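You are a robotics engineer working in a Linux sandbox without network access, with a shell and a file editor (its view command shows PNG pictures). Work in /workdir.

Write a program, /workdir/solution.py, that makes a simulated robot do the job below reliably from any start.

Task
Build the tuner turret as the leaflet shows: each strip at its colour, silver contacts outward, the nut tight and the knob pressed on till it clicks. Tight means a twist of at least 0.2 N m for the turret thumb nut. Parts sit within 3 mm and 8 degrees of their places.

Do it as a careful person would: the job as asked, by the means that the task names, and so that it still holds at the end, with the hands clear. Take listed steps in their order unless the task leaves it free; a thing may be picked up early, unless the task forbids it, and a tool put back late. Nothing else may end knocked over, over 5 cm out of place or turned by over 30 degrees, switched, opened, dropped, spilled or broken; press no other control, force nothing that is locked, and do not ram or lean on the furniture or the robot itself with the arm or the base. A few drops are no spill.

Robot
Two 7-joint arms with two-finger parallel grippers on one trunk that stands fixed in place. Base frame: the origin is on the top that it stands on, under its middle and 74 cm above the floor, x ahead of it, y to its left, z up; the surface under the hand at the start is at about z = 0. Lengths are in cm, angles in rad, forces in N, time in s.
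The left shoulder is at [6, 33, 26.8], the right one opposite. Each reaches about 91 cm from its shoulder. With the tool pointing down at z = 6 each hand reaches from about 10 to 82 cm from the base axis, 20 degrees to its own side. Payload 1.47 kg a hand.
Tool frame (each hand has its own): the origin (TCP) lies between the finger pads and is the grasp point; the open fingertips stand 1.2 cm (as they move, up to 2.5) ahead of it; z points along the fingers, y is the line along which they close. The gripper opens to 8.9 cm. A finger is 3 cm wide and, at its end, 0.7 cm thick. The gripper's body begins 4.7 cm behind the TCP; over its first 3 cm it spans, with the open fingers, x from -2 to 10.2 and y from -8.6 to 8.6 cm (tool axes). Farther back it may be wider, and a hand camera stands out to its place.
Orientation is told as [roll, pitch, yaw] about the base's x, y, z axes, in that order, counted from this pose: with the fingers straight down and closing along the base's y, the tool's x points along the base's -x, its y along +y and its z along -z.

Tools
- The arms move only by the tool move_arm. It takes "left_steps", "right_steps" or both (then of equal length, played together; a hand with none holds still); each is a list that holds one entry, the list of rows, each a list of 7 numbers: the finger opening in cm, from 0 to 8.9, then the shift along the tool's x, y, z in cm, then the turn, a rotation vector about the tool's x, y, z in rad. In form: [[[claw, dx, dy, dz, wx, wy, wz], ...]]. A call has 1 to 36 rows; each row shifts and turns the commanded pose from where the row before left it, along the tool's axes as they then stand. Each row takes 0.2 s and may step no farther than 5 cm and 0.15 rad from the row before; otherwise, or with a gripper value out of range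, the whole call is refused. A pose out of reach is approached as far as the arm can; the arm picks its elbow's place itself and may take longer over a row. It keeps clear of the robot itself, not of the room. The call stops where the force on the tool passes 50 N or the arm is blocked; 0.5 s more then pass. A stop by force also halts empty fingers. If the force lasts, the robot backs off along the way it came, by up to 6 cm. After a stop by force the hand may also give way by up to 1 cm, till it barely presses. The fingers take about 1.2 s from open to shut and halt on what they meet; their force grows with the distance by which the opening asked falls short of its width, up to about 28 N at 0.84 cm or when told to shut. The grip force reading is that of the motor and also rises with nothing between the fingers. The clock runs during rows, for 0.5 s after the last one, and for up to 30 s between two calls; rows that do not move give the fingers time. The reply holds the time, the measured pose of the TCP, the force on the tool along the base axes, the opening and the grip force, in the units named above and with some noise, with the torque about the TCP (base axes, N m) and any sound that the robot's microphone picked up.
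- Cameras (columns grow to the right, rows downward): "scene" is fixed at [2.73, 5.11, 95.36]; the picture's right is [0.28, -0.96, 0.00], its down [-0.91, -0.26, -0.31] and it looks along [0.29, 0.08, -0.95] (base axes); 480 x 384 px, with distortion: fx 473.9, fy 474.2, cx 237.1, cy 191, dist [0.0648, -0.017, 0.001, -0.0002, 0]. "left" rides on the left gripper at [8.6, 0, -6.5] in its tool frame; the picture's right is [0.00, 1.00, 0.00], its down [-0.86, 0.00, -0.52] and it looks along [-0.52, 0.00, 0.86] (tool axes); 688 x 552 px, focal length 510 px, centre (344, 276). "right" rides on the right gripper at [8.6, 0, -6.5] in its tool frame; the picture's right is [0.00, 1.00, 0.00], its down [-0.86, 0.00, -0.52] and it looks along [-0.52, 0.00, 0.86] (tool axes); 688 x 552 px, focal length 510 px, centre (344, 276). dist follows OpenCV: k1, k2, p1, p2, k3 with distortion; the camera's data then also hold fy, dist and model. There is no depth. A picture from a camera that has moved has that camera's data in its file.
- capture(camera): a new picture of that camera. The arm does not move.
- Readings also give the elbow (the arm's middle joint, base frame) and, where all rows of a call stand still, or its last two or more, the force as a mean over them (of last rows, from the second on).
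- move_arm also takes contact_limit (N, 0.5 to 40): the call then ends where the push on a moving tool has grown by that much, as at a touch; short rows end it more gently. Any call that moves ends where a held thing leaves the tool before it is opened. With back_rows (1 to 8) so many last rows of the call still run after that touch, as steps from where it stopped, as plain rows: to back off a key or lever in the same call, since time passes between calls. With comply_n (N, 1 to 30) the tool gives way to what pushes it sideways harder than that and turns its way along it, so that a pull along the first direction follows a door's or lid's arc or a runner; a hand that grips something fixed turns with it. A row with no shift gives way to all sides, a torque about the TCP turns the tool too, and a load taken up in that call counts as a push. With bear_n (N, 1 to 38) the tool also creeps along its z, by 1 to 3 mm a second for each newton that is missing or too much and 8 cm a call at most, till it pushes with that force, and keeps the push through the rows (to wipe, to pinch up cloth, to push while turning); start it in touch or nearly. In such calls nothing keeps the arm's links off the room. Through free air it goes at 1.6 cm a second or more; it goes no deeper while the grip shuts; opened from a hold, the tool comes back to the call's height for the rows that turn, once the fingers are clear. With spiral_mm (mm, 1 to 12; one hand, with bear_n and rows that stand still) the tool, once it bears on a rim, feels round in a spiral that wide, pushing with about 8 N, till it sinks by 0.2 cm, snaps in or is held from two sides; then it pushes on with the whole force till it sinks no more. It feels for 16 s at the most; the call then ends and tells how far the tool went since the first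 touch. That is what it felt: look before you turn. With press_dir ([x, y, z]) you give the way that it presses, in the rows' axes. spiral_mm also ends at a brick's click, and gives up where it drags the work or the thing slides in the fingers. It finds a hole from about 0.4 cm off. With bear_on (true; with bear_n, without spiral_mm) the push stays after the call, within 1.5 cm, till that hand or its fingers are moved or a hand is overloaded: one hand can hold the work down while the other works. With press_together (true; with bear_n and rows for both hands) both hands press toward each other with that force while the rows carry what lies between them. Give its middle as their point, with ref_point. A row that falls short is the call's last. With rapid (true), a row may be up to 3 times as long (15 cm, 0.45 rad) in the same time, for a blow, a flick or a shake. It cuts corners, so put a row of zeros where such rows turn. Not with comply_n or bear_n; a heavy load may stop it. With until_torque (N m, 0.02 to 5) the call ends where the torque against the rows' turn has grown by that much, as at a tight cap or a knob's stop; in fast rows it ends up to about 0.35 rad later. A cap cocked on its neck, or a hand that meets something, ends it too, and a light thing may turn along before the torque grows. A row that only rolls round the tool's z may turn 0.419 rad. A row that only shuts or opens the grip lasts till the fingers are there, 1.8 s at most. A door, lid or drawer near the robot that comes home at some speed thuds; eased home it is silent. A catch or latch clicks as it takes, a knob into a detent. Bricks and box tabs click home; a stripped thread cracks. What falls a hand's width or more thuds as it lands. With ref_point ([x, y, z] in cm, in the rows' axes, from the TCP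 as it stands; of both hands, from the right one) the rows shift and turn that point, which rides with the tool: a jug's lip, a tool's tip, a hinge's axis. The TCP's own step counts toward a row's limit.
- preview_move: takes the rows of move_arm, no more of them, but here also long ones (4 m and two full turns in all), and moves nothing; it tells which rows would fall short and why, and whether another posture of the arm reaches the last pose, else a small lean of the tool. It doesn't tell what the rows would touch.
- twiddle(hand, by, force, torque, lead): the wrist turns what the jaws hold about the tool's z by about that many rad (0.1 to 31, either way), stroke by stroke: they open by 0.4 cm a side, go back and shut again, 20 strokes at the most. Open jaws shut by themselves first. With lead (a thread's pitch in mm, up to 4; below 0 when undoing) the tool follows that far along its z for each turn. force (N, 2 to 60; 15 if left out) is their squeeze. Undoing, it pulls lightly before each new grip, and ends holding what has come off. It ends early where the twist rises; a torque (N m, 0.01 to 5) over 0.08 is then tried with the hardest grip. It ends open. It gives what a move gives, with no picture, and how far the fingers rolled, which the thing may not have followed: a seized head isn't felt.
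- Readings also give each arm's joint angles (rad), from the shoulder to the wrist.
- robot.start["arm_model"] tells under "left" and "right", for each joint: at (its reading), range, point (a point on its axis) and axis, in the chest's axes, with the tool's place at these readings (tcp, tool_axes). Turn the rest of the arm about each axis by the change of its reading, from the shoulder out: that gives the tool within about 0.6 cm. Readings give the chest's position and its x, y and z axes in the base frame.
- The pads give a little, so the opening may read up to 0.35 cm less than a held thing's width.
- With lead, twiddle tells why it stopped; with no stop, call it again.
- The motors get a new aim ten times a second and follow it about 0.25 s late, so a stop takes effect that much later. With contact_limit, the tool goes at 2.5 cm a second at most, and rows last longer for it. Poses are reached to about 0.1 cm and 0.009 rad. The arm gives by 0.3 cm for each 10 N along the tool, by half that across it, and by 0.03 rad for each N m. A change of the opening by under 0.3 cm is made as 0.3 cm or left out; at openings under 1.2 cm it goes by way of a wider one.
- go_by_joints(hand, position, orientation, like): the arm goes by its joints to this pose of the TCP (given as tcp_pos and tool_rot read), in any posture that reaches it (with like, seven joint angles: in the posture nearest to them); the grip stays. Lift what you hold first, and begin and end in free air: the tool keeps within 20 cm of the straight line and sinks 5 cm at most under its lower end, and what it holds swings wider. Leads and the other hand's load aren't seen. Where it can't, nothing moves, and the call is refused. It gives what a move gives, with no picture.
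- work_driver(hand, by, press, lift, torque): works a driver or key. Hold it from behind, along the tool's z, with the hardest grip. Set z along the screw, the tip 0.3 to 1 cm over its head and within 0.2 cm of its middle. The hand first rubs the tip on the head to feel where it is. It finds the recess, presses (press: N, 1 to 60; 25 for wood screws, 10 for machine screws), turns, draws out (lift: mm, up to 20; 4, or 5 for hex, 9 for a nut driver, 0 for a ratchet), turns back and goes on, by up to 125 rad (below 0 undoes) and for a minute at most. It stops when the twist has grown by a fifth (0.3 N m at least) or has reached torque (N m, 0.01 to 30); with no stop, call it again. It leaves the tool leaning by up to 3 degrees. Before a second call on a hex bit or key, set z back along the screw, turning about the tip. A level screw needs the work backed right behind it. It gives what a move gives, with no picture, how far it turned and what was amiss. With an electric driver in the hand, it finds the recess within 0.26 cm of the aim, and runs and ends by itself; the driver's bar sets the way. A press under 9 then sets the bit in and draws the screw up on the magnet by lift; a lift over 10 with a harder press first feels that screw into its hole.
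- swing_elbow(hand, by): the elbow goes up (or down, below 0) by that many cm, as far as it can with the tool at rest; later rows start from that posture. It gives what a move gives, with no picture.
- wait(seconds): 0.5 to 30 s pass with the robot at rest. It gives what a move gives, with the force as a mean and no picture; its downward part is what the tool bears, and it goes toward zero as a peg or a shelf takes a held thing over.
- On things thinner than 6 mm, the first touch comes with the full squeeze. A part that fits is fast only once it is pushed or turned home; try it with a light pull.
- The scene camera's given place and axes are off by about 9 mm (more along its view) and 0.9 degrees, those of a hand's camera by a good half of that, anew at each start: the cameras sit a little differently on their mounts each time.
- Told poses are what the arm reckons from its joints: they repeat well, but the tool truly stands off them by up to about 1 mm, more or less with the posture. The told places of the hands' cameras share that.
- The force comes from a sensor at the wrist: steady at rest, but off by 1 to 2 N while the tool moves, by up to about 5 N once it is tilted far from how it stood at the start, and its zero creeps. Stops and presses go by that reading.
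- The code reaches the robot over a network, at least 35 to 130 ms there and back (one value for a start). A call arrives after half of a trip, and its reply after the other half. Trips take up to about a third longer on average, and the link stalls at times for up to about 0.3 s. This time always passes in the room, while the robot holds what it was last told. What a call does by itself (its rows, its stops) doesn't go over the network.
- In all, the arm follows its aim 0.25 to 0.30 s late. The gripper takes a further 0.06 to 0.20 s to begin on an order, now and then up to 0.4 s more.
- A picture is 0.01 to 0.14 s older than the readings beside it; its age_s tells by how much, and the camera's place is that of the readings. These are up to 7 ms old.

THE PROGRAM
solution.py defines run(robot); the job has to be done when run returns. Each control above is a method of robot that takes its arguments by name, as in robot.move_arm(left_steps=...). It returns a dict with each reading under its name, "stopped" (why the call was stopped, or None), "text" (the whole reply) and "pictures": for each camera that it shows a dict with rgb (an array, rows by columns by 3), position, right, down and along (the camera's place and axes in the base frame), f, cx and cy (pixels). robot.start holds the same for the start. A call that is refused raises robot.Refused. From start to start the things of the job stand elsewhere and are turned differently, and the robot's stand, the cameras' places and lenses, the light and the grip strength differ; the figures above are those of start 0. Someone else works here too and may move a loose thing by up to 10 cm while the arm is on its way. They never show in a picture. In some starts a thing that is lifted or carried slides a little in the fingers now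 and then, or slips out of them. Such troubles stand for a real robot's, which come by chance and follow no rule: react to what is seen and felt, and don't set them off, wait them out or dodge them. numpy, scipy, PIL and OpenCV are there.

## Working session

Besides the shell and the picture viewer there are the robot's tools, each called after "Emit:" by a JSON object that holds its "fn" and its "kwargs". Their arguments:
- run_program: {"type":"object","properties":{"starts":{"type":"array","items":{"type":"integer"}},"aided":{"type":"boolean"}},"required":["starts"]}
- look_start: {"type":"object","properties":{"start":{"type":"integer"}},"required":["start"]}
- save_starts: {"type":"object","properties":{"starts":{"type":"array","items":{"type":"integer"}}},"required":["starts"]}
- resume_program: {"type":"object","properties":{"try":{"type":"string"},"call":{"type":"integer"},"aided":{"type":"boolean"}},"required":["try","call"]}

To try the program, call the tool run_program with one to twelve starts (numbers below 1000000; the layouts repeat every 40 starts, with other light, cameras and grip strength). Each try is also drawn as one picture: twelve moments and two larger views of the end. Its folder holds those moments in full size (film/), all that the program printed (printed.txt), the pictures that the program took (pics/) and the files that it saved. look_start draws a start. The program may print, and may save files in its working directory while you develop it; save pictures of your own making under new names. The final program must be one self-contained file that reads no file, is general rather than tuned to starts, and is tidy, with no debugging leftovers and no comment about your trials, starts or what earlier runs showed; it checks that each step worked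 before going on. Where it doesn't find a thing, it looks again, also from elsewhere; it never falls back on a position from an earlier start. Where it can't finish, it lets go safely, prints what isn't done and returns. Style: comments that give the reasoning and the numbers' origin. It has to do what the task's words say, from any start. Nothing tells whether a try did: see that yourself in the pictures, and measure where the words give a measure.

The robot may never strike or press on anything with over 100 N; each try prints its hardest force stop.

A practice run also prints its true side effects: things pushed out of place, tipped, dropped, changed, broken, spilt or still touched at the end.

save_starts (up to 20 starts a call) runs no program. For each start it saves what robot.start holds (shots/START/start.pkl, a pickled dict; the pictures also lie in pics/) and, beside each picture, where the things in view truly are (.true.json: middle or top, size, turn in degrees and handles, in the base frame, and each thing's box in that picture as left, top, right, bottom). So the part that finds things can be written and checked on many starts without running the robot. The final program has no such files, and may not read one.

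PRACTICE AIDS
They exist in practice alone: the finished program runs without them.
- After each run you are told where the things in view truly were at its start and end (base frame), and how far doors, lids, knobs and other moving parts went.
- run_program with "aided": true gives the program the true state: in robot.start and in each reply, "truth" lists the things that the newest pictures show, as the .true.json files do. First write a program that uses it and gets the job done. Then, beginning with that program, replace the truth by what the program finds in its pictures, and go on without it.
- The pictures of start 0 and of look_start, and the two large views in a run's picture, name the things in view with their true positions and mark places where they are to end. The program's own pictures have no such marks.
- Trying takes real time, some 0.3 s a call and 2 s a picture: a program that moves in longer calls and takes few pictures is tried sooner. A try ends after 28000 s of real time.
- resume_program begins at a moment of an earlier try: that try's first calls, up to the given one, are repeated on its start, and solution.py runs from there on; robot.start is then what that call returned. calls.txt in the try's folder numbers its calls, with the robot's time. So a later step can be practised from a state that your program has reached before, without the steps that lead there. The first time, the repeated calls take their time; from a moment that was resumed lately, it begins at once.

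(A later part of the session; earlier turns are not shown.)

```bash
cd /workdir && head -c 29000 src/g_task.py
```

```text
# ---------------------------------------------------------------------------------------------
# The job.
# ---------------------------------------------------------------------------------------------

FINGER = 2.5                # the fingertips stand this far ahead of the TCP when nearly shut
CARRY = TRAVEL_FLOOR + 0.5  # height of a carried thing's underside
SLOT_RADIUS = 3.3           # from the spindle to the middle of a seated strip's head
YAWS = np.arange(12) * PI / 6
# Close to its own column an arm only gets there with the hand leaning.
PITCHES = ((0.0,), (-0.17, 0.17), (-0.3, 0.3), (-0.45, 0.45), (-0.6, 0.6))
# Before they are screwed or pressed home, these two rest higher than their seats.
REST = {NUT: 14.0, KNOB: 14.95}
TIGHT = 0.27                # N m; the task asks for 0.2, and the pads slip on the nut at about 0.33


def grasp_pose(thing, place, yaw, pitch):
    """The tool pose that holds the thing at this place.

    A leaning finger, 3 cm wide, dips one corner; the low parts are taken near that corner."""
    R = tool_axes(yaw, pitch)
    x = np.clip(-3 * pitch, -0.9, 0.9) if isinstance(thing, Part) else 0.0
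    return place + (thing.tips + (1.5 - abs(x)) * abs(np.sin(pitch))) * UP - R @ [x, 0, FINGER], R


def approach(thing, yaw, pitch):
    """The way to a thing on the bench, for 1 cm up: along the fingers, which gets under the mast's beam.
    Only a strip has to leave its socket straight up."""
    along = tool_axes(yaw, pitch)[:, 2]
    return along / along[2] if isinstance(thing, Part) else UP


def way_down(place, way_up=UP):
    """Places on a straight line from carrying height to this one."""
    return [place + height * way_up for height in np.linspace(CARRY - place[2], 0, 4)]


def descent(thing, place, yaw, pitch, way_up=UP):
    return [grasp_pose(thing, point, yaw, pitch) for point in way_down(place, way_up)]


class Hold:
    """How a thing sits in a hand: its underside and its axes in the tool's frame."""

    def __init__(self, thing, hand, tool):
        self.thing, self.hand = thing, hand
        self.origin = thing.place, thing.yaw
        self.offset, self.axes = (thing.place - tool[0]) @ tool[1], tool[1].T @ turn(2, thing.yaw)

    def tool_pose(self, place, yaw):
        R = turn(2, yaw) @ self.axes.T
        return place - R @ self.offset, R

    def underside(self, tool):
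        return tool[0] + tool[1] @ self.offset

    def balls(self):
        points = np.vstack([circle(self.thing.radius, z, 4)[0] for z in np.arange(0.4, self.thing.height, 2)])
        return np.c_[self.offset + points @ self.axes.T, np.full(len(points), 0.4)]


class Job:
    def __init__(self, robot):
        self.rig = Rig(robot)
        self.strips = [Strip(slot) for slot in range(12)]
        self.drum = self.block = None       # x, y and yaw
        self.sockets = None                 # the one that each strip stands in
        self.drums = {}                     # the drum as each calibrated arm reckons it, up to 0.2 cm apart
        self.views = []                     # of the whole bench
        self.done = []

    # ----- Getting to know the bench -----

    def look_at(self, target, distance, yaws, slant, hands=None):
        """A picture of `target` toward one of these yaws, or None if no hand gets there."""
        rig = self.rig
        stop = rig.travel((rig.stops(hands or self.drums or HANDS,
                                     {(yaw, spin): [look_pose(target, distance, yaw, slant, spin)]
                                      for yaw in yaws for spin in spins}, 8.9, cost=spins[-1])
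                           for spins in ((0.0,), (-0.8, 0.8), (-1.6, 1.6), (-2.6, 2.6))), 8.9)
        return stop and rig.look(stop.hand)

    def more_views(self):
        """Yields pictures of the bench piece by piece, for a thing that hasn't been found yet."""
        for x in (22, 6, 38):
            for y in self.rig.wall - np.array([46, 68, 24]):
                view = self.look_at(np.array([x, y, 0]), 40, YAWS, 0.25)
                if view:
                    yield view

    def find(self, name, finder):
        """What the finder makes of the pictures of the bench; more are taken until it succeeds."""
        for extra in chain([[]], ([view] for view in self.more_views())):
            self.views += extra
            found = finder(self.views)
            if found is not None:
                return found
        raise Trouble(f"the {name} wasn't found")

    def prepare(self):
        rig = self.rig
        wall = find_wall(rig.view("left", rig.robot.start["pictures"]["left"]))
        rig.wall = wall or SHOULDER["left"][1] + 15         # while unseen, as close as the arm allows
        tag("survey")
        for hand, y in (("right", -12), ("right", 14), ("left", min(rig.wall - 20, 48))):
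            view = self.look_at(np.array([26, y, 0]), 48, (0.5, -0.5, 0, PI / 2, -PI / 2), 0.0, [hand])
            self.views += [view] if view else []
        rig.wall = wall or self.find("wall", lambda views: find_wall(views[-1]))
        self.drum = self.find("drum", find_drum)
        leaflets = find_leaflets(*bench_map(self.views))
        if leaflets:
            rig.solids = {f"leaflet {k}": solid for k, solid in enumerate(leaflets)}
        # Other jobs stand to the right, with a leaflet each and a picture tube 20 cm tall.
        rig.solids["neighbours"] = Solid(self.drum[:2] + [40, -100], LEAFLET_TOP, half=(46, 50))
        tag("cal")
        for hand in HANDS:
            self.calibrate(hand)
        if not self.drums:
            raise Trouble("no camera made out the drum")
        rig.solids.update(spindle=Solid(self.drum, SPINDLE_TOP, radius=0.3, gap=0.0), drum=Solid(self.drum, 9.7, radius=4.5),
                          base=Solid(self.drum, 1.4, half=(6.8, 6.8), yaw=self.drum[2]))
        self.block = self.find("block of strips", lambda views: find_block(views, rig.wall))
        tag("block")
        self.read_block()

    def calibrate(self, hand):
        """Looks at the drum from all round, with the tool upright as it will be at work."""
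        rig, views = self.rig, []
        stops = rig.stops([hand], {k: [(at_height(self.drum, 21.5) + 2 * heading(yaw), tool_axes(yaw))]
                                   for k, yaw in enumerate(YAWS)}, 6.0)
        sides = np.unique([stop.choice for stop in stops if stop.cost < AWKWARD])
        for count in (4, 3) if len(sides) >= 4 else ():
            for side in sides[np.linspace(4 - count, len(sides), count, endpoint=False).astype(int)]:
                if rig.travel([[stop for stop in stops if stop.choice == side]], 6.0):
                    views.append(rig.look(hand))
            # A view from straight above tells a shift of the camera from a tilt.
            if rig.travel([rig.stops([hand], {(yaw, side): [look_pose(at_height(self.drum, 0) + side * heading(yaw + PI / 2), 30, yaw)]
                                              for yaw in YAWS[sides] for side in (-5, 5)}, 6.0)], 6.0):
                views.append(rig.look(hand))
            drum, support = calibrate(views, self.drum) if len(views) >= 4 else (None, 0)
            if support > 0.5:
                self.drum = self.drums[hand] = drum
                return

    def read_block(self):
        """Looks at the strips twice, from their front or back, so that no glare falsifies a colour."""
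        sides = self.block[2] + np.array([0, PI])
        looks = (self.look_at(at_height(self.block, 5), 30, sides + offset, CAMERA_TILT) for offset in (0.25, -0.25, 0.0, 0.4, -0.4))
        views = list(islice(filter(None, looks), 2))
        if not views:
            raise Trouble("the strips can't be seen from close by")
        block = np.mean([align_block(view, self.block) for view in views], 0)
        block, self.sockets = read_block(views, block)
        self.place_block(block)

    def place_block(self, block):
        self.block = block
        self.rig.solids["block"] = Solid(block, HEAD_TOP, half=BLOCK_HALF, yaw=block[2])
        for strip, socket in zip(self.strips, self.sockets):
            strip.place = at_height(block, HEAD_TOP - strip.height) + turn(2, block[2]) @ SOCKETS[socket]
            strip.yaw = block[2]

    def follow_block(self, strip):
        """Looks for the block anew, with this strip and the later ones still in it."""
        for distance, slant in ((40, 0.2), (50, 0.0)):
            view = self.look_at(at_height(self.block, 3), distance, YAWS, slant)
            block = view and find_block([view], self.rig.wall, self.sockets[strip.slot:], self.block[2])
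            if block is not None:
                self.place_block(block)
                return

    def search(self, part, views):
        """Finds a part in these pictures, else round its last place, else anywhere on the bench."""
        last = part.place
        gone = [place for other in PARTS[:PARTS.index(part)] for place in other.misses + [other.place]]    # old pictures show them

        def doubt(place):
            # The job's parts are laid out within 33 cm of the drum; a part that was moved is within 10 of where it was.
            astray = abs(place[1] - self.drum[1]) - 33 if last is None else norm(place - last[:2]) - 12
            return np.clip(0.03 * astray, 0, 0.3) + 0.3 * sum(norm(place - spot[:2]) < 1.5 for spot in part.misses + gone)

        nearby = (self.look_at(last, 36, YAWS[k:k + 4], 0.3) for k in (0, 4, 8) if last is not None)
        best = -1, None, None
        for batch in chain([views], ([view] for view in chain(nearby, self.more_views()) if view)):
            for view in batch:
                for score, place in spot_part(view, part):
                    if score - doubt(place) > best[0]:
                        best = score - doubt(place), at_height(place, 0), view
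            if best[0] > 0.62:
                break
        log("search", part.name, best[:2])
        if best[0] < 0.3:
            raise Trouble(f"the {part.name} wasn't found")
        _, part.place, part.view = best

    # ----- Taking a thing -----

    def seats(self, thing):
        """Where the thing belongs, and the yaws at which it may be put there."""
        if isinstance(thing, Strip):
            angle = self.drum[2] + SLOT_ANGLES[thing.slot]
            return at_height(self.drum, thing.seat) + SLOT_RADIUS * heading(angle), [angle]
        return at_height(self.drum, thing.seat), YAWS

    def grasps(self, thing, hands, goal, goal_yaws):
        """Yields tiers of stops over the thing from which it can be taken and brought to `goal`."""
        rig, strip = self.rig, isinstance(thing, Strip)
        # A strip fits between its neighbours only when it is held by its flanks.
        turns = (PI, 0.0) if strip else YAWS
        crowding = {angle: 0.0 if strip else 20 * clutter(thing.view, thing, angle) for angle in turns}
        for pitches in PITCHES:
            tier = []
            for hand, pitch in product(hands, pitches):
                starts = rig.stops([hand], {angle: descent(thing, thing.place, thing.yaw + angle, pitch,
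                                                           approach(thing, angle, pitch)) for angle in turns},
                                   thing.width + 1.8, cost=3 * abs(pitch))
                ends = rig.stops([hand] if starts else [],
                                 {angle: descent(thing, goal, goal_yaws[0] + angle, pitch) for angle in turns}, thing.width + 1)
                for start in starts:
                    onward = [end for end in ends if end.choice == start.choice or not strip]
                    if onward:
                        costs = toil(start.posture, np.array([end.posture for end in onward])) + [end.cost for end in onward]
                        tier.append(start._replace(cost=start.cost + costs.min() - 1 + crowding[start.choice],
                                                   choice=(thing.yaw + start.choice, pitch)))
            yield tier

    def locate(self, thing, view):
        """Corrects the thing's place by a close look."""
        if isinstance(thing, Strip):
            place = find_head(view, thing.place, thing.yaw)
        else:
            place = find_part(view, thing, thing.place)
        if place is None:
            thing.misses.append(thing.place)
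            raise Setback(f"the {thing.name} isn't where it was")
        thing.place = at_height(place, thing.place[2])
        compare(thing)

    def take(self, thing, stop):
        """Takes the thing from this stop above it."""
        rig, hand = self.rig, stop.hand
        log("take", thing.name, hand, stop.choice, thing.place)
        rig.way_up = approach(thing, *stop.choice)
        heights = (9.5,) if isinstance(thing, Strip) else (CARRY, 6.0)
        for height in heights if hand in self.drums else ():
            rig.glide(hand, *grasp_pose(thing, thing.place + height * rig.way_up, *stop.choice))
            self.locate(thing, rig.look(hand))
        rig.glide(hand, *grasp_pose(thing, thing.place + 2.5 * rig.way_up, *stop.choice))
        rig.glide(hand, *grasp_pose(thing, thing.place, *stop.choice), step=0.5, contact_limit=6)
        if norm(rig.pose(hand)[0] - grasp_pose(thing, thing.place, *stop.choice)[0]) > 0.3:
            rig.shunned.append(stop)
            raise Setback(f"the fingers met something over the {thing.name}")
        hold = Hold(thing, hand, rig.aim[hand])
        if abs(rig.grip(hand, 0.0) - thing.width) > 0.3:
            raise Setback(f"the fingers missed the {thing.name}")
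        rig.holds[hand] = hold
        rig.rise(hand)
        return hold

    def fetch(self, thing):
        """Takes the thing with a hand that can also fit it."""
        rig, claw = self.rig, thing.width + 1.8
        stop = rig.travel(self.grasps(thing, self.drums, *self.seats(thing)), claw)
        if stop:
            return self.take(thing, stop)
        if isinstance(thing, Part):
            # Either hand may first bring it out to a free spot in the middle, where both get at it.
            spot, view = self.free_spot(), self.look_at(thing.place, 28, YAWS, 0.35)
            if spot is not None and view:
                self.locate(thing, view)
                stop = rig.travel(self.grasps(thing, HANDS, spot, YAWS), claw)
            if stop:
                self.put_down(self.take(thing, stop), spot, YAWS)
                raise Setback(f"the {thing.name} has to be taken anew")
        raise Trouble(f"no arm reaches the {thing.name}")

    # ----- Putting it somewhere -----

    def carry(self, hold, place, yaws):
        """Brings the thing over a place; returns the yaw at which it got there, or None."""
        rig = self.rig
        stop = rig.travel([rig.stops([hold.hand], {yaw: [hold.tool_pose(point, yaw) for point in way_down(place)] for yaw in yaws})])
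        return stop and stop.choice

    def sink(self, hold, place, yaw, slack):
        """Lowers the thing to a place, feeling for the hole where it sticks; tells whether it got there."""
        rig, hand = self.rig, hold.hand
        rig.glide(hand, *hold.tool_pose(place - 0.3 * UP, yaw), step=0.3, contact_limit=5)
        for feel in ({}, {"spiral_mm": 3}, {"spiral_mm": 3}, None):
            there = hold.underside(rig.pose(hand))[2] < place[2] + slack
            if there or feel is None:
                return there
            rig.rows(hand, [[0.0, *STILL]] * 3, bear_n=4, press_dir=(-hold.axes[:, 2]).tolist(), **feel)

    def let_go(self, hold):
        self.rig.holds.pop(hold.hand, None)
        self.rig.grip(hold.hand, hold.thing.width + 1.0)
        self.rig.rise(hold.hand)

    def free_spot(self):
        """A place near the middle of the bench with 6 cm of bare bench round it, well off anything tall."""
        free = cv2.distanceTransform(bench_map(self.views)[0].astype(np.uint8), cv2.DIST_L2, 5) * MAP_STEP > 6
        for solid in self.rig.solids.values():
            free &= solid.distance(MAP + 3 * UP) > 9 if solid.top > 3 else True
        return MAP[free][norm(MAP[free] - [30, 5, 0]).argmin()] if free.any() else None

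    def put_back(self, hold):
        place, yaw = hold.origin
        if isinstance(hold.thing, Strip):
            self.put_down(hold, place, [yaw])
        else:
            spot = self.free_spot()
            self.put_down(hold, place if spot is None else spot, YAWS)

    def put_down(self, hold, place, yaws):
        """Sets a part on the bench or a strip into a socket."""
        rig, strip = self.rig, isinstance(hold.thing, Strip)
        yaw = self.carry(hold, place, yaws)
        if yaw is None:
            raise Trouble(f"the {hold.thing.name} can't be put down")
        rig.glide(hold.hand, *hold.tool_pose(place + 3.5 * UP, yaw))
        self.sink(hold, place, yaw, 1.2 if strip else 1.0)
        self.let_go(hold)
        hold.thing.place, hold.thing.yaw = place, yaw if strip else 0.0

    def insert(self, hold):
        """Puts a strip into its slot or a part on the spindle."""
        rig, thing, hand = self.rig, hold.thing, hold.hand
        seat, yaws = self.seats(thing)
        # A strip is let go 1.4 cm early, before the fingers meet its neighbours' heads, and slides home.
        rim, gap, depth = (DRUM_TOP, 3.5, thing.seat + 1.7) if isinstance(thing, Strip) else (
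            SPINDLE_TOP, 0.6, REST.get(thing, thing.seat))
        yaw = self.carry(hold, seat, yaws)
        for _ in range(0 if yaw is None else 3):
            # Looking at the drum from the very posture of the fitting takes out the arm's own error.
            view = rig.look(hand)
            compare(thing, hold, rig.pose(hand))
            place = seat + at_height(sight_drum(view, self.drums[hand]) - self.drum[:2], 0)
            rig.glide(hand, *hold.tool_pose(at_height(place, rim + gap), yaw), step=1.5)
            try:
                home = self.sink(hold, at_height(place, depth), yaw, 0.7)
            except Slip as slip:
                if slip.place[2] > rim - 0.8:
                    raise
                home = True                 # once in the slot or on the spindle, it can only slide down
            if home:
                tool = rig.pose(hand)
                self.let_go(hold)
                return tool
            rig.rise(hand)
        self.put_back(hold)
        raise Setback(f"the {thing.name} didn't go into place")

    def fit(self, thing):
        rig = self.rig
        if isinstance(thing, Part):
            self.search(thing, self.views)
        for _ in range(8):
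            try:
                hold = self.fetch(thing)
                tool = self.insert(hold)
                if thing is STAR:
                    self.true_star(hold.hand, tool)
                elif isinstance(thing, Strip):
                    self.check_strip(thing, hold.hand, tool)
                return
            except Setback as setback:
                reason = setback
                log("SETBACK", setback, getattr(setback, "place", ""))
                if isinstance(setback, Slip) and isinstance(thing, Part):
                    thing.place = at_height(setback.place, 0)
            if rig.claw[rig.busy] < thing.width + 1:
                rig.grip(rig.busy, thing.width + 1.0)
            rig.rise(rig.busy)
            if isinstance(thing, Part):
                self.search(thing, [rig.look(rig.busy)])
            else:
                self.follow_block(thing)
        raise Trouble(reason)

    # ----- Finishing touches -----

    def check_strip(self, strip, hand, tool):
        """Looks whether the strip, let go from the pose `tool`, slid home, and pushes it there if not."""
        rig, (seat, (yaw,)) = self.rig, self.seats(strip)
        rig.swivel(hand, 0.4)               # else the spindle may hide the head
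        view = rig.look(hand)
        lift = head_lift(view, seat + at_height(sight_drum(view, self.drums[hand]) - self.drum[:2], 0), yaw)
        log("lift", lift)
        if lift < 0.35:
            return
        # Shut fingertips that lean meet the head at its edge, 0.6 cm off its middle.
        along = tool[1][:, 2]
        home = seat + (strip.height + 0.6 * norm(along[:2]) / -along[2]) * UP - FINGER * along
        rig.grip(hand, 0.0)
        rig.glide(hand, home + 3 * UP, tool[1])
        rig.glide(hand, home - 0.1 * UP, step=0.3, contact_limit=10)
        stuck = rig.pose(hand)[0][2] > home[2] + 0.25
        rig.rise(hand)
        if stuck:
            raise Trouble(f"the {strip.name} doesn't go all the way into its slot")

    def true_star(self, hand, tool):
        """Turns the star till its teeth point at the strips. Its hub has flats, so any grip turns it a
        little, but not one from the pose `tool` in which it was let go."""
        rig, seat = self.rig, at_height(self.drums[hand], STAR.seat)
        for _ in range(4):
            pose, support = fit_star(rig.look(hand), seat)
            off = wrap(pose[2] - self.drum[2], PI / 6)
            log("star", support, np.degrees(off))
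            if abs(off) < 0.05:
                return
            rig.glide(hand, tool[0] + 2 * UP, tool[1])
            rig.glide(hand, tool[0] + 0.05 * UP, step=0.5, contact_limit=6)
            rig.grip(hand, 0.0)
            tool = seat + turn(2, -off) @ (tool[0] - seat), turn(2, -off) @ tool[1]
            rig.glide(hand, tool[0] + 0.05 * UP, tool[1])
            rig.grip(hand, STAR.width + 1.0)
            rig.rise(hand)
        raise Trouble("the detent star doesn't stay in line with the strips")

    def over_spindle(self, thing, height, claw, rolls):
        """Brings an upright hand over the spindle, with room to go down to the thing at `height` and to
        roll by one of `rolls`. Returns the hand, its yaw, that roll and the spindle's place."""
        rig, place = self.rig, at_height(self.drum, height)
        stop = rig.travel((rig.stops(self.drums, {(yaw, roll): descent(thing, place, yaw, 0.0) for yaw in YAWS}, claw, k, roll)
                           for k, roll in enumerate(rolls)), claw)
        if stop is None:
            raise Trouble(f"no hand gets straight over the {thing.name}")
        return stop.hand, *stop.choice, sight_drum(rig.look(stop.hand), self.drums[stop.hand])

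    def tighten(self):
        """Runs the nut down its six turns with a light grip, then pulls it tight with the hardest."""
        rig, claw, height = self.rig, NUT.width + 1.2, REST[NUT]
        hand, yaw, roll, centre = self.over_spindle(NUT, NUT.seat, claw, (2.4, 1.2))
        wanted, firm, seated = TIGHT, 0, False
        for _ in range(int(55 / roll) + 10):
            rig.glide(hand, *grasp_pose(NUT, at_height(centre, height), yaw, 0.0), claw=claw, step=1.0)
            if not seated:
                seated = rig.call("twiddle", hand=hand, by=roll, force=15, torque=0.08, lead=1.25)["stopped"]
                rig.aim[hand] = rig.pose(hand)
                height = max(NUT.seat, height - 0.125 * roll / (2 * PI))
                continue
            rig.grip(hand, 0.0)
            # The torque is counted from the grip's own, so it has to be reached three times.
            if rig.rows(hand, [[0.0, 0, 0, 0, 0, 0, 0.05]] * 20, until_torque=wanted)["stopped"]:
                firm += 1
            else:
                wanted, seated = max(0.23, wanted - 0.02), firm > 0
            rig.grip(hand, claw)
            if firm == 3:
                break
        rig.rise(hand)
        if firm < 3:
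            raise Trouble("the thumb nut didn't get tight")

    def press_knob(self):
        """Presses on the middle of the knob with the fingers shut, harder each time, until it clicks."""
        rig = self.rig
        hand, _, _, centre = self.over_spindle(KNOB, KNOB.seat + KNOB.height - KNOB.tips, 0.0, (0.0,))
        rig.glide(hand, at_height(centre, KNOB.seat + KNOB.height - 0.3 + FINGER), step=0.2, contact_limit=4)
        clicked = any("heard: snap" in rig.rows(hand, [[0.0, *STILL]] * 15, bear_n=force)["text"] for force in (28, 33, 38))
        rig.rise(hand)
        if not clicked:
            raise Trouble("the knob didn't click")

    def build(self):
        """The leaflet's steps: the strips by their numbers, then the stack on the spindle."""
        self.prepare()
        for thing in self.strips + PARTS:
            tag(thing.name)
            self.fit(thing)
            if thing is NUT:
                self.tighten()
            if thing is KNOB:
                self.press_knob()
            self.done.append(thing)
            self.rig.shunned.clear()

    def withdraw(self):
        """Puts down what a hand still holds, and takes the arms out of the way."""
        rig = self.rig
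        for hold in list(rig.holds.values()):
            try:
                self.put_back(hold)
            except Trouble:                 # then straight down, onto whatever is there
                place = rig.aim[hold.hand][0] - hold.underside(rig.aim[hold.hand])[2] * UP
                rig.holds.pop(hold.hand, None)
                rig.glide(hold.hand, place, step=0.5, contact_limit=4)
                self.let_go(hold)
        for hand in HANDS:
            rig.rise(hand)
            rig.park(hand)


def run(robot):
    job = Job(robot)
    try:
        job.build()
    except Trouble as trouble:
        print(f"Stopped: {trouble}. Not done:", ", ".join(thing.name for thing in job.strips + PARTS if thing not in job.done))
    try:
        job.withdraw()
    except Trouble as trouble:
        print(f"The arms aren't put away: {trouble}.")
```

```bash
cd /workdir && cat src/e_more.py && cat src/d_view.py
```

```text
# ---------------------------------------------------------------------------------------------
# A strip that has slipped out of the fingers may lie or lean anywhere, or have fallen into a hole.
# ---------------------------------------------------------------------------------------------

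# Its shape about its middle, as boxes (low corner, high corner): head, neck, board, foot and coil.
STRIP_BOXES = np.array([[(-0.6, -0.6, 2.0), (0.6, 0.6, 3.4)], [(-0.1, -0.6, 1.4), (0.6, 0.6, 2.0)],
                        [(0.3, -0.6, -2.6), (0.6, 0.6, 1.4)], [(-0.1, -0.57, -3.38), (0.55, 0.57, -2.6)],
                        [(-0.05, -0.21, -2.6), (0.3, 0.21, 1.4)]])
SHAFT = 0.25                # the shaft's middle lies this far ahead of the head's
STRIP_CLOUD = np.random.default_rng(0).uniform(-1, 1, (500, 3)) * [1.15, 1.15, 3.9]
# The tilt and the height of the middle with which it rests on a flat. With its contacts up, its foot droops.
RESTS = [((0.0, 3.4), (1.5, 0.41) if side == 2 else (PI / 2, 0.6)) for side in range(4)]

# What it may lie on: the bench, the block's top and its side, and the drum's base.
GROUNDS = np.array([(100, 118, 99), (165, 128, 86), (70, 57, 34), (185, 177, 155)])
LAMPS = np.array([1.05, 1.0, 0.93])
SHADE, GLARE = np.array(list(product(np.geomspace(0.3, 1.2, 7), (0, 10, 22, 36, 54, 78)))).T[..., None]

# `pose` is x, y and z of the middle, then yaw and tilt; `side` counts quarter turns about the strip's length.
Sighting = namedtuple("Sighting", "score pose side hole")
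Hole = namedtuple("Hole", "place yaw rim socket")


def box_edges(low, high):
    corners = [np.where(corner, high, low) for corner in product((0, 1), repeat=3)]
    return joined(*(line(a, b, int(norm(b - a) / 0.4)) for a, b in product(corners, corners) if (a != b).sum() == 1 == (a < b).sum()))


STRIP_EDGES = joined(*(box_edges(*box) for box in STRIP_BOXES[:4]),
                     *(line((0.1, y, -2.6), (0.1, y, 1.4), 12) for y in (-0.22, 0.22)),
                     *(placed(circle(0.12, 0, 4), [0.66, 0, z], turn(1, PI / 2)) for z in np.linspace(-2.25, 0.65, 6)))


def strip_axes(poses, side):
    return turn(2, poses[..., 3]) @ turn(1, poses[..., 4]) @ turn(2, side * PI / 2)


def likeness(view, name):
    """For each pixel, the chance that it shows this colour, in some shade and glare, and no other."""
    def traits(rgb):
        return np.concatenate([hue(rgb) / 0.05, np.log(rgb.mean(-1, keepdims=True) + 20) / 0.15], -1).astype(np.float32)

    def misfit(rgb, gloss):
        looks = traits(SHADE * rgb + gloss * GLARE * LAMPS)
        rarity = ((np.log(SHADE / 0.8) / 0.6) ** 2 + (GLARE / 50) ** 2)[:, 0].astype(np.float32)
        return (norm(looks) ** 2 + rarity - 2 * seen @ looks.T).min(-1) + norm(seen) ** 2

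    seen = traits(view.image)
    strips = {other: misfit(rgb * LAMPS, 1.0) for other, rgb in COLOURS.items()}
    own = strips.pop(name)
    rivals = np.min([misfit(ground, 0.4) for ground in GROUNDS] + [rival + 3 for rival in strips.values()], 0)
    chance = expit((np.minimum(rivals, 14) - own) / 2) * (view.fingers == 0)
    chance[[0, -1]] = chance[:, [0, -1]] = 0
    return chance.astype(np.float32)


def clearance(points, solids):
    return np.min([points[..., 2]] + [solid.distance(points) for solid in solids], 0)


def strip_hints(views, chances, near, reach, solids):
    """The middles and directions of the likeliest sticks that start at a head-sized patch of the colour."""
    def narrow(blur, spread):
        maps = []
        for view, chance in zip(views, chances):
            cm = view.focal / norm(view.camera()[0] - near)
            grown, wide = (np.ones((2 * int(radius * cm) + 1,) * 2, np.uint8) for radius in (spread, 0.9 + blur + spread))
            chance = cv2.dilate(cv2.GaussianBlur(chance, (0, 0), blur * cm), grown)
            maps.append(np.sqrt(cv2.morphologyEx(chance, cv2.MORPH_TOPHAT, wide)))
        return maps

    def agreed(points, maps):
        values = np.array([view.sample(view.pixels(points), image) for view, image in zip(views, maps)])
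        return 0.6 * values.mean(0) + 0.4 * values.min(0)

    cells = grid(reach, 0.3)[:, :, None] + at_height(near, 0) + np.arange(0.3, 9.6, 0.3)[:, None] * UP
    patches = agreed(cells, narrow(0.3, 0.0))
    peaks = (patches == maximum_filter(patches, 3)) & (patches > 0.1)
    heads = cells[peaks][np.argsort(-patches[peaks])]
    heads = (heads[clearance(heads, solids) > 0.2][:80, None] + np.outer([-0.4, 0, 0.4], UP)).reshape(-1, 3)
    if not len(heads):
        return
    ways = np.array([np.sin(tilt) * heading(yaw) + np.cos(tilt) * UP for tilt in np.arange(12) * PI / 18
                     for yaw in np.linspace(0, 2 * PI, int(60 * np.sin(tilt)) + 1, endpoint=False)])
    sticks = heads[:, None, None] - ways[:, None] * np.linspace(0, 5.6, 10)[:, None]
    scores = (agreed(sticks, narrow(0.1, 0.15)) * (clearance(sticks, solids) > 0.15)).mean(-1)
    middles = heads[:, None] - 2.7 * ways
    for _ in range(8):
        i, j = np.unravel_index(scores.argmax(), scores.shape)
        yield middles[i, j], ways[j]
        scores[norm(middles - middles[i, j]) < 1.2] = 0


def strip_scores(views, chances, poses, side, edge_weight, rim=-np.inf):
    """How well the strip's colour (up to 1) and its edges (up to their weight) fit at nearly equal poses.
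    Only what stands above the height `rim` counts."""
    def entries(points, shrink):
        """How far behind each point the line of sight enters each box."""
        ends = (STRIP_BOXES + [[shrink], [-shrink]] - points[:, None, None]) / (sight + 1e-9)
        enter, leave = ends.min(2).max(-1), ends.max(2).min(-1)
        return np.where(enter < leave, enter, np.inf)

    mean, turned, total = poses.mean(0), strip_axes(poses, side).swapaxes(1, 2), 0
    R, (points, tangents) = strip_axes(mean, side), STRIP_EDGES
    cloud = STRIP_CLOUD[mean[2] + STRIP_CLOUD @ R[2] > rim]
    for view, chance in zip(views, chances):
        sight = (mean[:3] - view.camera()[0]) @ R
        enter = entries(cloud, 0.0)
        coloured = np.isfinite(enter.min(1)) & (enter.argmin(1) < 4)
        weights = (coloured - coloured.mean()) / (coloured.var() + 1e-3) / len(cloud)
        total = total + view.sample(view.pixels(cloud @ turned + poses[:, None, :3]), chance) @ weights
        if edge_weight:
            free = (entries(points, 0.04).min(1) > 0) & (mean[2] + points @ R[2] > rim)
            pixels, normals = edge_pixels(view, points[free] @ turned + poses[:, None, :3], tangents[free] @ turned)
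            slope = norm(view.sample(pixels + normals) - view.sample(pixels - normals))
            total = total + edge_weight * (view.shows(pixels) * slope / (slope + 15)).mean(1)
    return total / len(views)


def settle(poses, side, solids):
    """Makes the poses that nearly rest on a flat do so, and tells which they are."""
    level = np.max([solid.top * (solid.distance(poses[:, :3] * [1, 1, 0]) < 0) for solid in solids if solid.top <= BLOCK_TOP], 0)
    resting = np.zeros(len(poses), bool)
    for tilt, height in RESTS[side]:
        close = (np.abs(poses[:, 4] - tilt) < 0.12) & (np.abs(poses[:, 2] - level - height) < 0.35)
        poses[close, 2], poses[close, 4] = level[close] + height, tilt
        resting |= close
    return resting


def find_strip(views, strip, near, reach, solids, holes):
    """The best Sighting within `reach` of `near`, or in one of the holes. Below 1.3 it is none."""
    chances, rng = [likeness(view, STRIPS[strip.slot]) for view in views], np.random.default_rng(0)

    def rate(poses, side, hole, edge_weight):
        if hole:                            # upright, it shows little of its colour: print, and the wood's glow
            return strip_scores(views, chances, poses, side, edge_weight, hole.rim + 0.3) + 0.2
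        bonus = 0.1 * settle(poses, side, solids)
        core = np.array([(0, 0, 2.7), (SHAFT, 0, 0), (SHAFT, 0, -2.4)]) @ strip_axes(poses, side).swapaxes(1, 2)
        sunk = np.clip(0.25 - clearance(core + poses[:, None, :3], solids), 0, 0.25).sum(1)
        return strip_scores(views, chances, poses, side, edge_weight) + bonus - sunk

    def improved(sighting, spread, edge_weight):
        _, pose, side, hole = sighting
        freedom = [0.3, 0.3, 0, 0, 0] if hole else [1, 1, 1.5, 0.3 / max(abs(np.sin(pose[4])), 0.15), 0.4]
        poses = pose + spread * rng.normal(size=(120, 5)) * freedom
        best = poses[np.argsort(-rate(poses, side, hole, edge_weight))[:6]].mean(0, keepdims=True)
        return Sighting(rate(best, side, hole, edge_weight)[0], best[0], side, hole)

    tries = [Sighting(0, np.r_[middle, np.arctan2(way[1], way[0]), np.arccos(way[2])], side, None)
             for middle, along in strip_hints(views, chances, near, reach, solids) for way in (along, -along) for side in range(4)]
    tries += [Sighting(0, np.r_[hole.place + 3.4 * UP, hole.yaw, 0], 0, hole) for hole in holes]
    # The colour draws a pose in from afar, and the edges make it exact.
    for spread, edge_weight, kept in ((0.35, 0, 32), (0.25, 0, 20), (0.18, 0.5, 12), (0.14, 1, 8), (0.1, 1.5, 6),
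                                      (0.07, 2, 4), (0.05, 2, 4), (0.03, 2, 4)):
        tries = sorted((improved(sighting, spread, edge_weight) for sighting in tries), key=lambda s: -s.score)[:kept]
    log("strip", [(round(s.score, 2), s.side, s.pose.round(2), s.hole and s.hole.socket) for s in tries])
    return tries[0]
# ---------------------------------------------------------------------------------------------
# Pictures from the hand cameras.
# ---------------------------------------------------------------------------------------------

CAMERA_PLACE = np.array([8.6, 0.0, -6.5])
CAMERA_TILT = np.arcsin(0.517)              # the camera looks this far in from the tool's z
CAMERA_AXES = turn(1, -CAMERA_TILT) @ turn(2, PI / 2)


BENCH = np.array([85.0, 100.0, 84.0])       # the bench's green, to which all pictures are balanced


class Camera:
    """What has been learnt about one hand camera."""

    def __init__(self):
        self.mount = np.zeros(6)    # how far it sits off its told mounting: shift (tool axes), turn (its own)
        self.gain = np.ones(3)      # takes out its brightness and colour cast

    def balance(self, image):
        red, green, blue = image[::4, ::4].reshape(-1, 3).T + 3
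        greenish = (np.abs(np.log(green * green / (red * blue)) - 0.36) < 0.12) & (green > np.maximum(red, 30))
        if greenish.mean() > 0.08:
            self.gain = BENCH / np.median(image[::4, ::4].reshape(-1, 3)[greenish], 0)
        return (image * self.gain).astype(np.float32)


class View:
    """One picture and the tool pose it was taken from. A better calibration improves it later on."""

    def __init__(self, picture, tool_place, lens, opening):
        self.image = lens.balance(cv2.GaussianBlur(picture["rgb"].astype(np.float32), (0, 0), 0.7))
        self.size = np.array(self.image.shape[1::-1])
        self.focal, self.centre = picture["f"], np.array([picture["cx"], picture["cy"]]) - 0.5
        told = Rotation.from_matrix(np.array([picture["right"], picture["down"], picture["along"]]).T)
        self.tool_place, self.tool_axes = np.array(tool_place, float), told.as_matrix() @ CAMERA_AXES.T
        self.lens, self.opening = lens, opening

    @cached_property
    def tint(self):
        """log(green / red) and log(green / blue) of each pixel, which shadows leave as they are."""
        logs = np.log(cv2.GaussianBlur(self.image, (0, 0), 0.6) + 3)
        return logs[..., 1:2] - logs[..., ::2]

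    @cached_property
    def bench(self):
        """1 where the bare bench shows, else 0."""
        off = self.tint - np.log(BENCH[1] / BENCH[::2]) + 0.006
        return ((np.abs(off.sum(-1)) < 0.13) & (np.abs(off[..., 0] - off[..., 1]) < 0.13)
                & (self.image[..., 1] > 28) & (self.image[..., 1] < 190)).astype(np.float32)

    @cached_property
    def fingers(self):
        """1 where the hand's own fingers fill the picture."""
        mask = np.zeros(self.image.shape[:2], np.uint8)
        w, tip = self.opening / 2, np.interp(self.opening, [3, 6, 7.5, 8.9], [2.5, 2.15, 1.8, 1.2])
        # Half the width, outer side, rear and front of the pad, of its backing and of the knuckle.
        for half, outer, rear, front in ((1.55, 0.8, -5.6, 0.1), (0.9, 1.55, -6.0, -0.8), (1.6, 2.6, -7.0, -4.3)):
            for side in (1, -1):
                box = np.array([(x, side * (w + y), tip + z) for x in (-half, half)
                                for y in (-0.03, outer) for z in (rear, front)])
                corners = self.pixels(self.tool_place + box @ self.tool_axes.T)
                cv2.fillConvexPoly(mask, cv2.convexHull(np.round(corners).astype(np.int32)), 1)
        # Before the calibration the fingers may show 30 pixels off.
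        return cv2.dilate(mask, np.ones((5, 5) if self.lens.mount.any() else (61, 61), np.uint8))

    def camera(self):
        return (self.tool_place + self.tool_axes @ (CAMERA_PLACE + self.lens.mount[:3]),
                self.tool_axes @ CAMERA_AXES @ rotation(self.lens.mount[3:]))

    def pixels(self, points):
        place, axes = self.camera()
        local = (points - place) @ axes
        return self.centre + self.focal * local[..., :2] / np.maximum(local[..., 2:], 0.1)

    def points(self, pixels, z):
        """Where the rays through these pixels meet the level z."""
        place, axes = self.camera()
        flat = (np.asarray(pixels, float) - self.centre) / self.focal
        rays = np.concatenate([flat, np.ones(flat.shape[:-1] + (1,))], -1) @ axes.T
        return place + rays * (z - place[2]) / np.minimum(rays[..., 2:], -1e-3)

    def sample(self, pixels, image=None):
        image = self.image if image is None else image
        flat = np.asarray(pixels, np.float32).reshape(-1, 2)
        padded = np.resize(flat, (len(flat) // 1000 + 1, 1000, 2))      # remap wants short sides
        values = cv2.remap(image, padded, None, cv2.INTER_LINEAR, borderMode=cv2.BORDER_REPLICATE)
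        return values.reshape((-1,) + image.shape[2:])[:len(flat)].reshape(pixels.shape[:-1] + image.shape[2:])

    def shows(self, pixels):
        """Which of these pixels lie in the picture and beside the fingers."""
        return ((pixels > 3) & (pixels < self.size - 4)).all(-1) & (self.sample(pixels, self.fingers) == 0)

    def edges(self, pixels, normals, reach):
        """How far along each normal the likeliest edge lies, how strong it is and whether there is one."""
        steps = np.arange(-reach - 1, reach + 1.01, 0.5)
        across = pixels[:, None] + normals[:, None] * steps[:, None]
        sideways = normals[:, None, ::-1] * [-1, 1]
        profile = sum(self.sample(across + k * sideways) for k in (-1, 0, 1)) / 3
        slope, steps = norm(profile[:, 2:] - profile[:, :-2]), steps[1:-1]
        best = (slope * np.exp(-0.5 * (steps / reach) ** 2))[:, 1:-1].argmax(1) + 1
        before, peak, after = (slope[np.arange(len(best)), best + k] for k in (-1, 0, 1))
        offset = steps[best] + 0.25 * (before - after) / np.minimum(before - 2 * peak + after, -1e-6)
        return offset, peak, (peak >= before) & (peak >= after) & (peak > 4)


def edge_pixels(view, points, tangents):
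    pixels = view.pixels(points)
    along = view.pixels(points + 0.01 * tangents) - pixels
    return pixels, along[..., ::-1] * [1, -1] / (norm(along)[..., None] + 1e-12)


def fit(views, model, guess, reaches=(6, 4, 2.5, 2), doubt=None):
    """Adjusts a model's numbers till its edges lie on those in the pictures.

    model(numbers, view) gives edge points, their tangents and which of them nothing hides; `doubt`
    is how far each number may be from its guess. Returns the numbers and the share of the edge
    points in sight that were met to within a pixel."""
    guess = numbers = np.array(guess, float)
    for reach in reaches:
        marks, in_sight = [], 0
        for view in views:
            points, tangents, free = model(numbers, view)
            pixels, normals = edge_pixels(view, points, tangents)
            offset, _, found = view.edges(pixels, normals, reach)
            free = free & view.shows(pixels)
            in_sight += free.sum()
            use = free & found
            marks.append((use, normals[use], (pixels + normals * offset[:, None])[use]))
        if sum(use.sum() for use, _, _ in marks) < 12:
            return numbers, 0.0

        def misses(trial):
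            return np.concatenate([((view.pixels(model(trial, view)[0][use]) - marked) * normals).sum(1)
                                   for view, (use, normals, marked) in zip(views, marks)])

        def residuals(trial):
            miss, scale = misses(trial), max(0.4, reach / 5)
            soft = np.sign(miss) * scale * np.sqrt(np.log1p((miss / scale) ** 2))   # stray edges count little
            return soft if doubt is None else np.r_[soft, (trial - guess) / doubt]

        numbers = least_squares(residuals, numbers, x_scale="jac", max_nfev=8).x
    return numbers, (np.abs(misses(numbers)) < 1.0).sum() / in_sight


def sweep(view, points, tangents, shifts):
    """For each shift of these edge points, how well they lie on edges in the picture (0 to 1)."""
    pixels, normals = edge_pixels(view, points + shifts[:, None], tangents)
    slope = norm(view.sample(pixels + normals) - view.sample(pixels - normals))
    shown = view.shows(pixels)
    return (shown * slope / (slope + 15)).sum(1) / np.maximum(shown.sum(1), 0.4 * len(points))


def grid(reach, step):
    """Shifts along the bench that fill a square."""
    ticks = np.arange(-round(reach / step), round(reach / step) + 1) * step
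    return np.stack(np.broadcast_arrays(ticks[:, None], ticks[None], 0.0), -1)


def circle(radius, z, count, x=0.0):
    angles = np.arange(count) * 2 * PI / count
    out = np.c_[np.cos(angles), np.sin(angles), np.zeros(count)]
    return radius * out + [x, 0, z], np.cross(UP, out)


def line(start, end, count):
    start, end = np.array(start, float), np.array(end, float)
    share = (np.arange(count) + 1.0)[:, None] / (count + 1)
    return start + share * (end - start), np.tile((end - start) / norm(end - start), (count, 1))


def rectangle(x, y, z, half_x, half_y, count):
    corners = [(x + a * half_x, y + b * half_y, z) for a, b in ((-1, -1), (1, -1), (1, 1), (-1, 1))]
    return joined(*(line(corners[k - 1], corners[k], count) for k in range(4)))


def joined(*outlines):
    return tuple(np.vstack(arrays) for arrays in zip(*outlines))


def placed(outline, place, R):
    return outline[0] @ R.T + place, outline[1] @ R.T


def hidden(points, eye, centre, cylinders):
    """Which points upright cylinders (radius, low, high) about `centre` hide from the eye."""
    ray = eye - points
    nearest = ((centre[:2] - points[..., :2]) * ray[..., :2]).sum(-1) / (norm(ray[..., :2]) ** 2 + 1e-9)
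    result = np.zeros(points.shape[:-1], bool)
    for radius, low, high in cylinders:
        enter, leave = (np.clip((centre[2] + z - points[..., 2]) / ray[..., 2], 0, 1) for z in (low, high))
        closest = points[..., :2] + np.clip(nearest, enter, leave)[..., None] * ray[..., :2]
        result |= (leave > enter + 1e-4) & (norm(closest - centre[:2]) < radius)
    return result


def look_pose(target, distance, yaw, slant=0.0, spin=0.0):
    """The tool pose in which the camera looks at `target`, `slant` off the vertical toward `yaw`.

    `spin` turns the hand about the line of sight."""
    R = tool_axes(yaw, CAMERA_TILT - slant) @ rotation(spin * CAMERA_AXES[:, 2])
    return target - R @ (distance * CAMERA_AXES[:, 2] + CAMERA_PLACE), R


def find_wall(view):
    """The y at which the green bench meets the brown wall on its left, or None."""
    red, green = view.image[..., 0], view.image[..., 1]
    bench = cv2.erode((green > 1.06 * red).astype(np.uint8), np.ones((5, 5), np.uint8)) > 0
    wood = cv2.blur((red > 1.2 * green).astype(np.float32), (15, 1)) > 0.9
    rows, columns = np.nonzero(bench[:, :-16] & ~bench[:, 1:-15] & wood[:, 16:])
    y = view.points(np.c_[columns + 2.5, rows], 0.0)[:, 1]
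    y = y[(y > SHOULDER["left"][1] + 8) & (y < 120)]
    if len(y) < 60:
        return None
    support = (np.abs(y[:, None] - y[None]) < 1.0).sum(1)
    return float(np.median(y[np.abs(y - y[support.argmax()]) < 1.0])) if support.max() >= 60 else None
```

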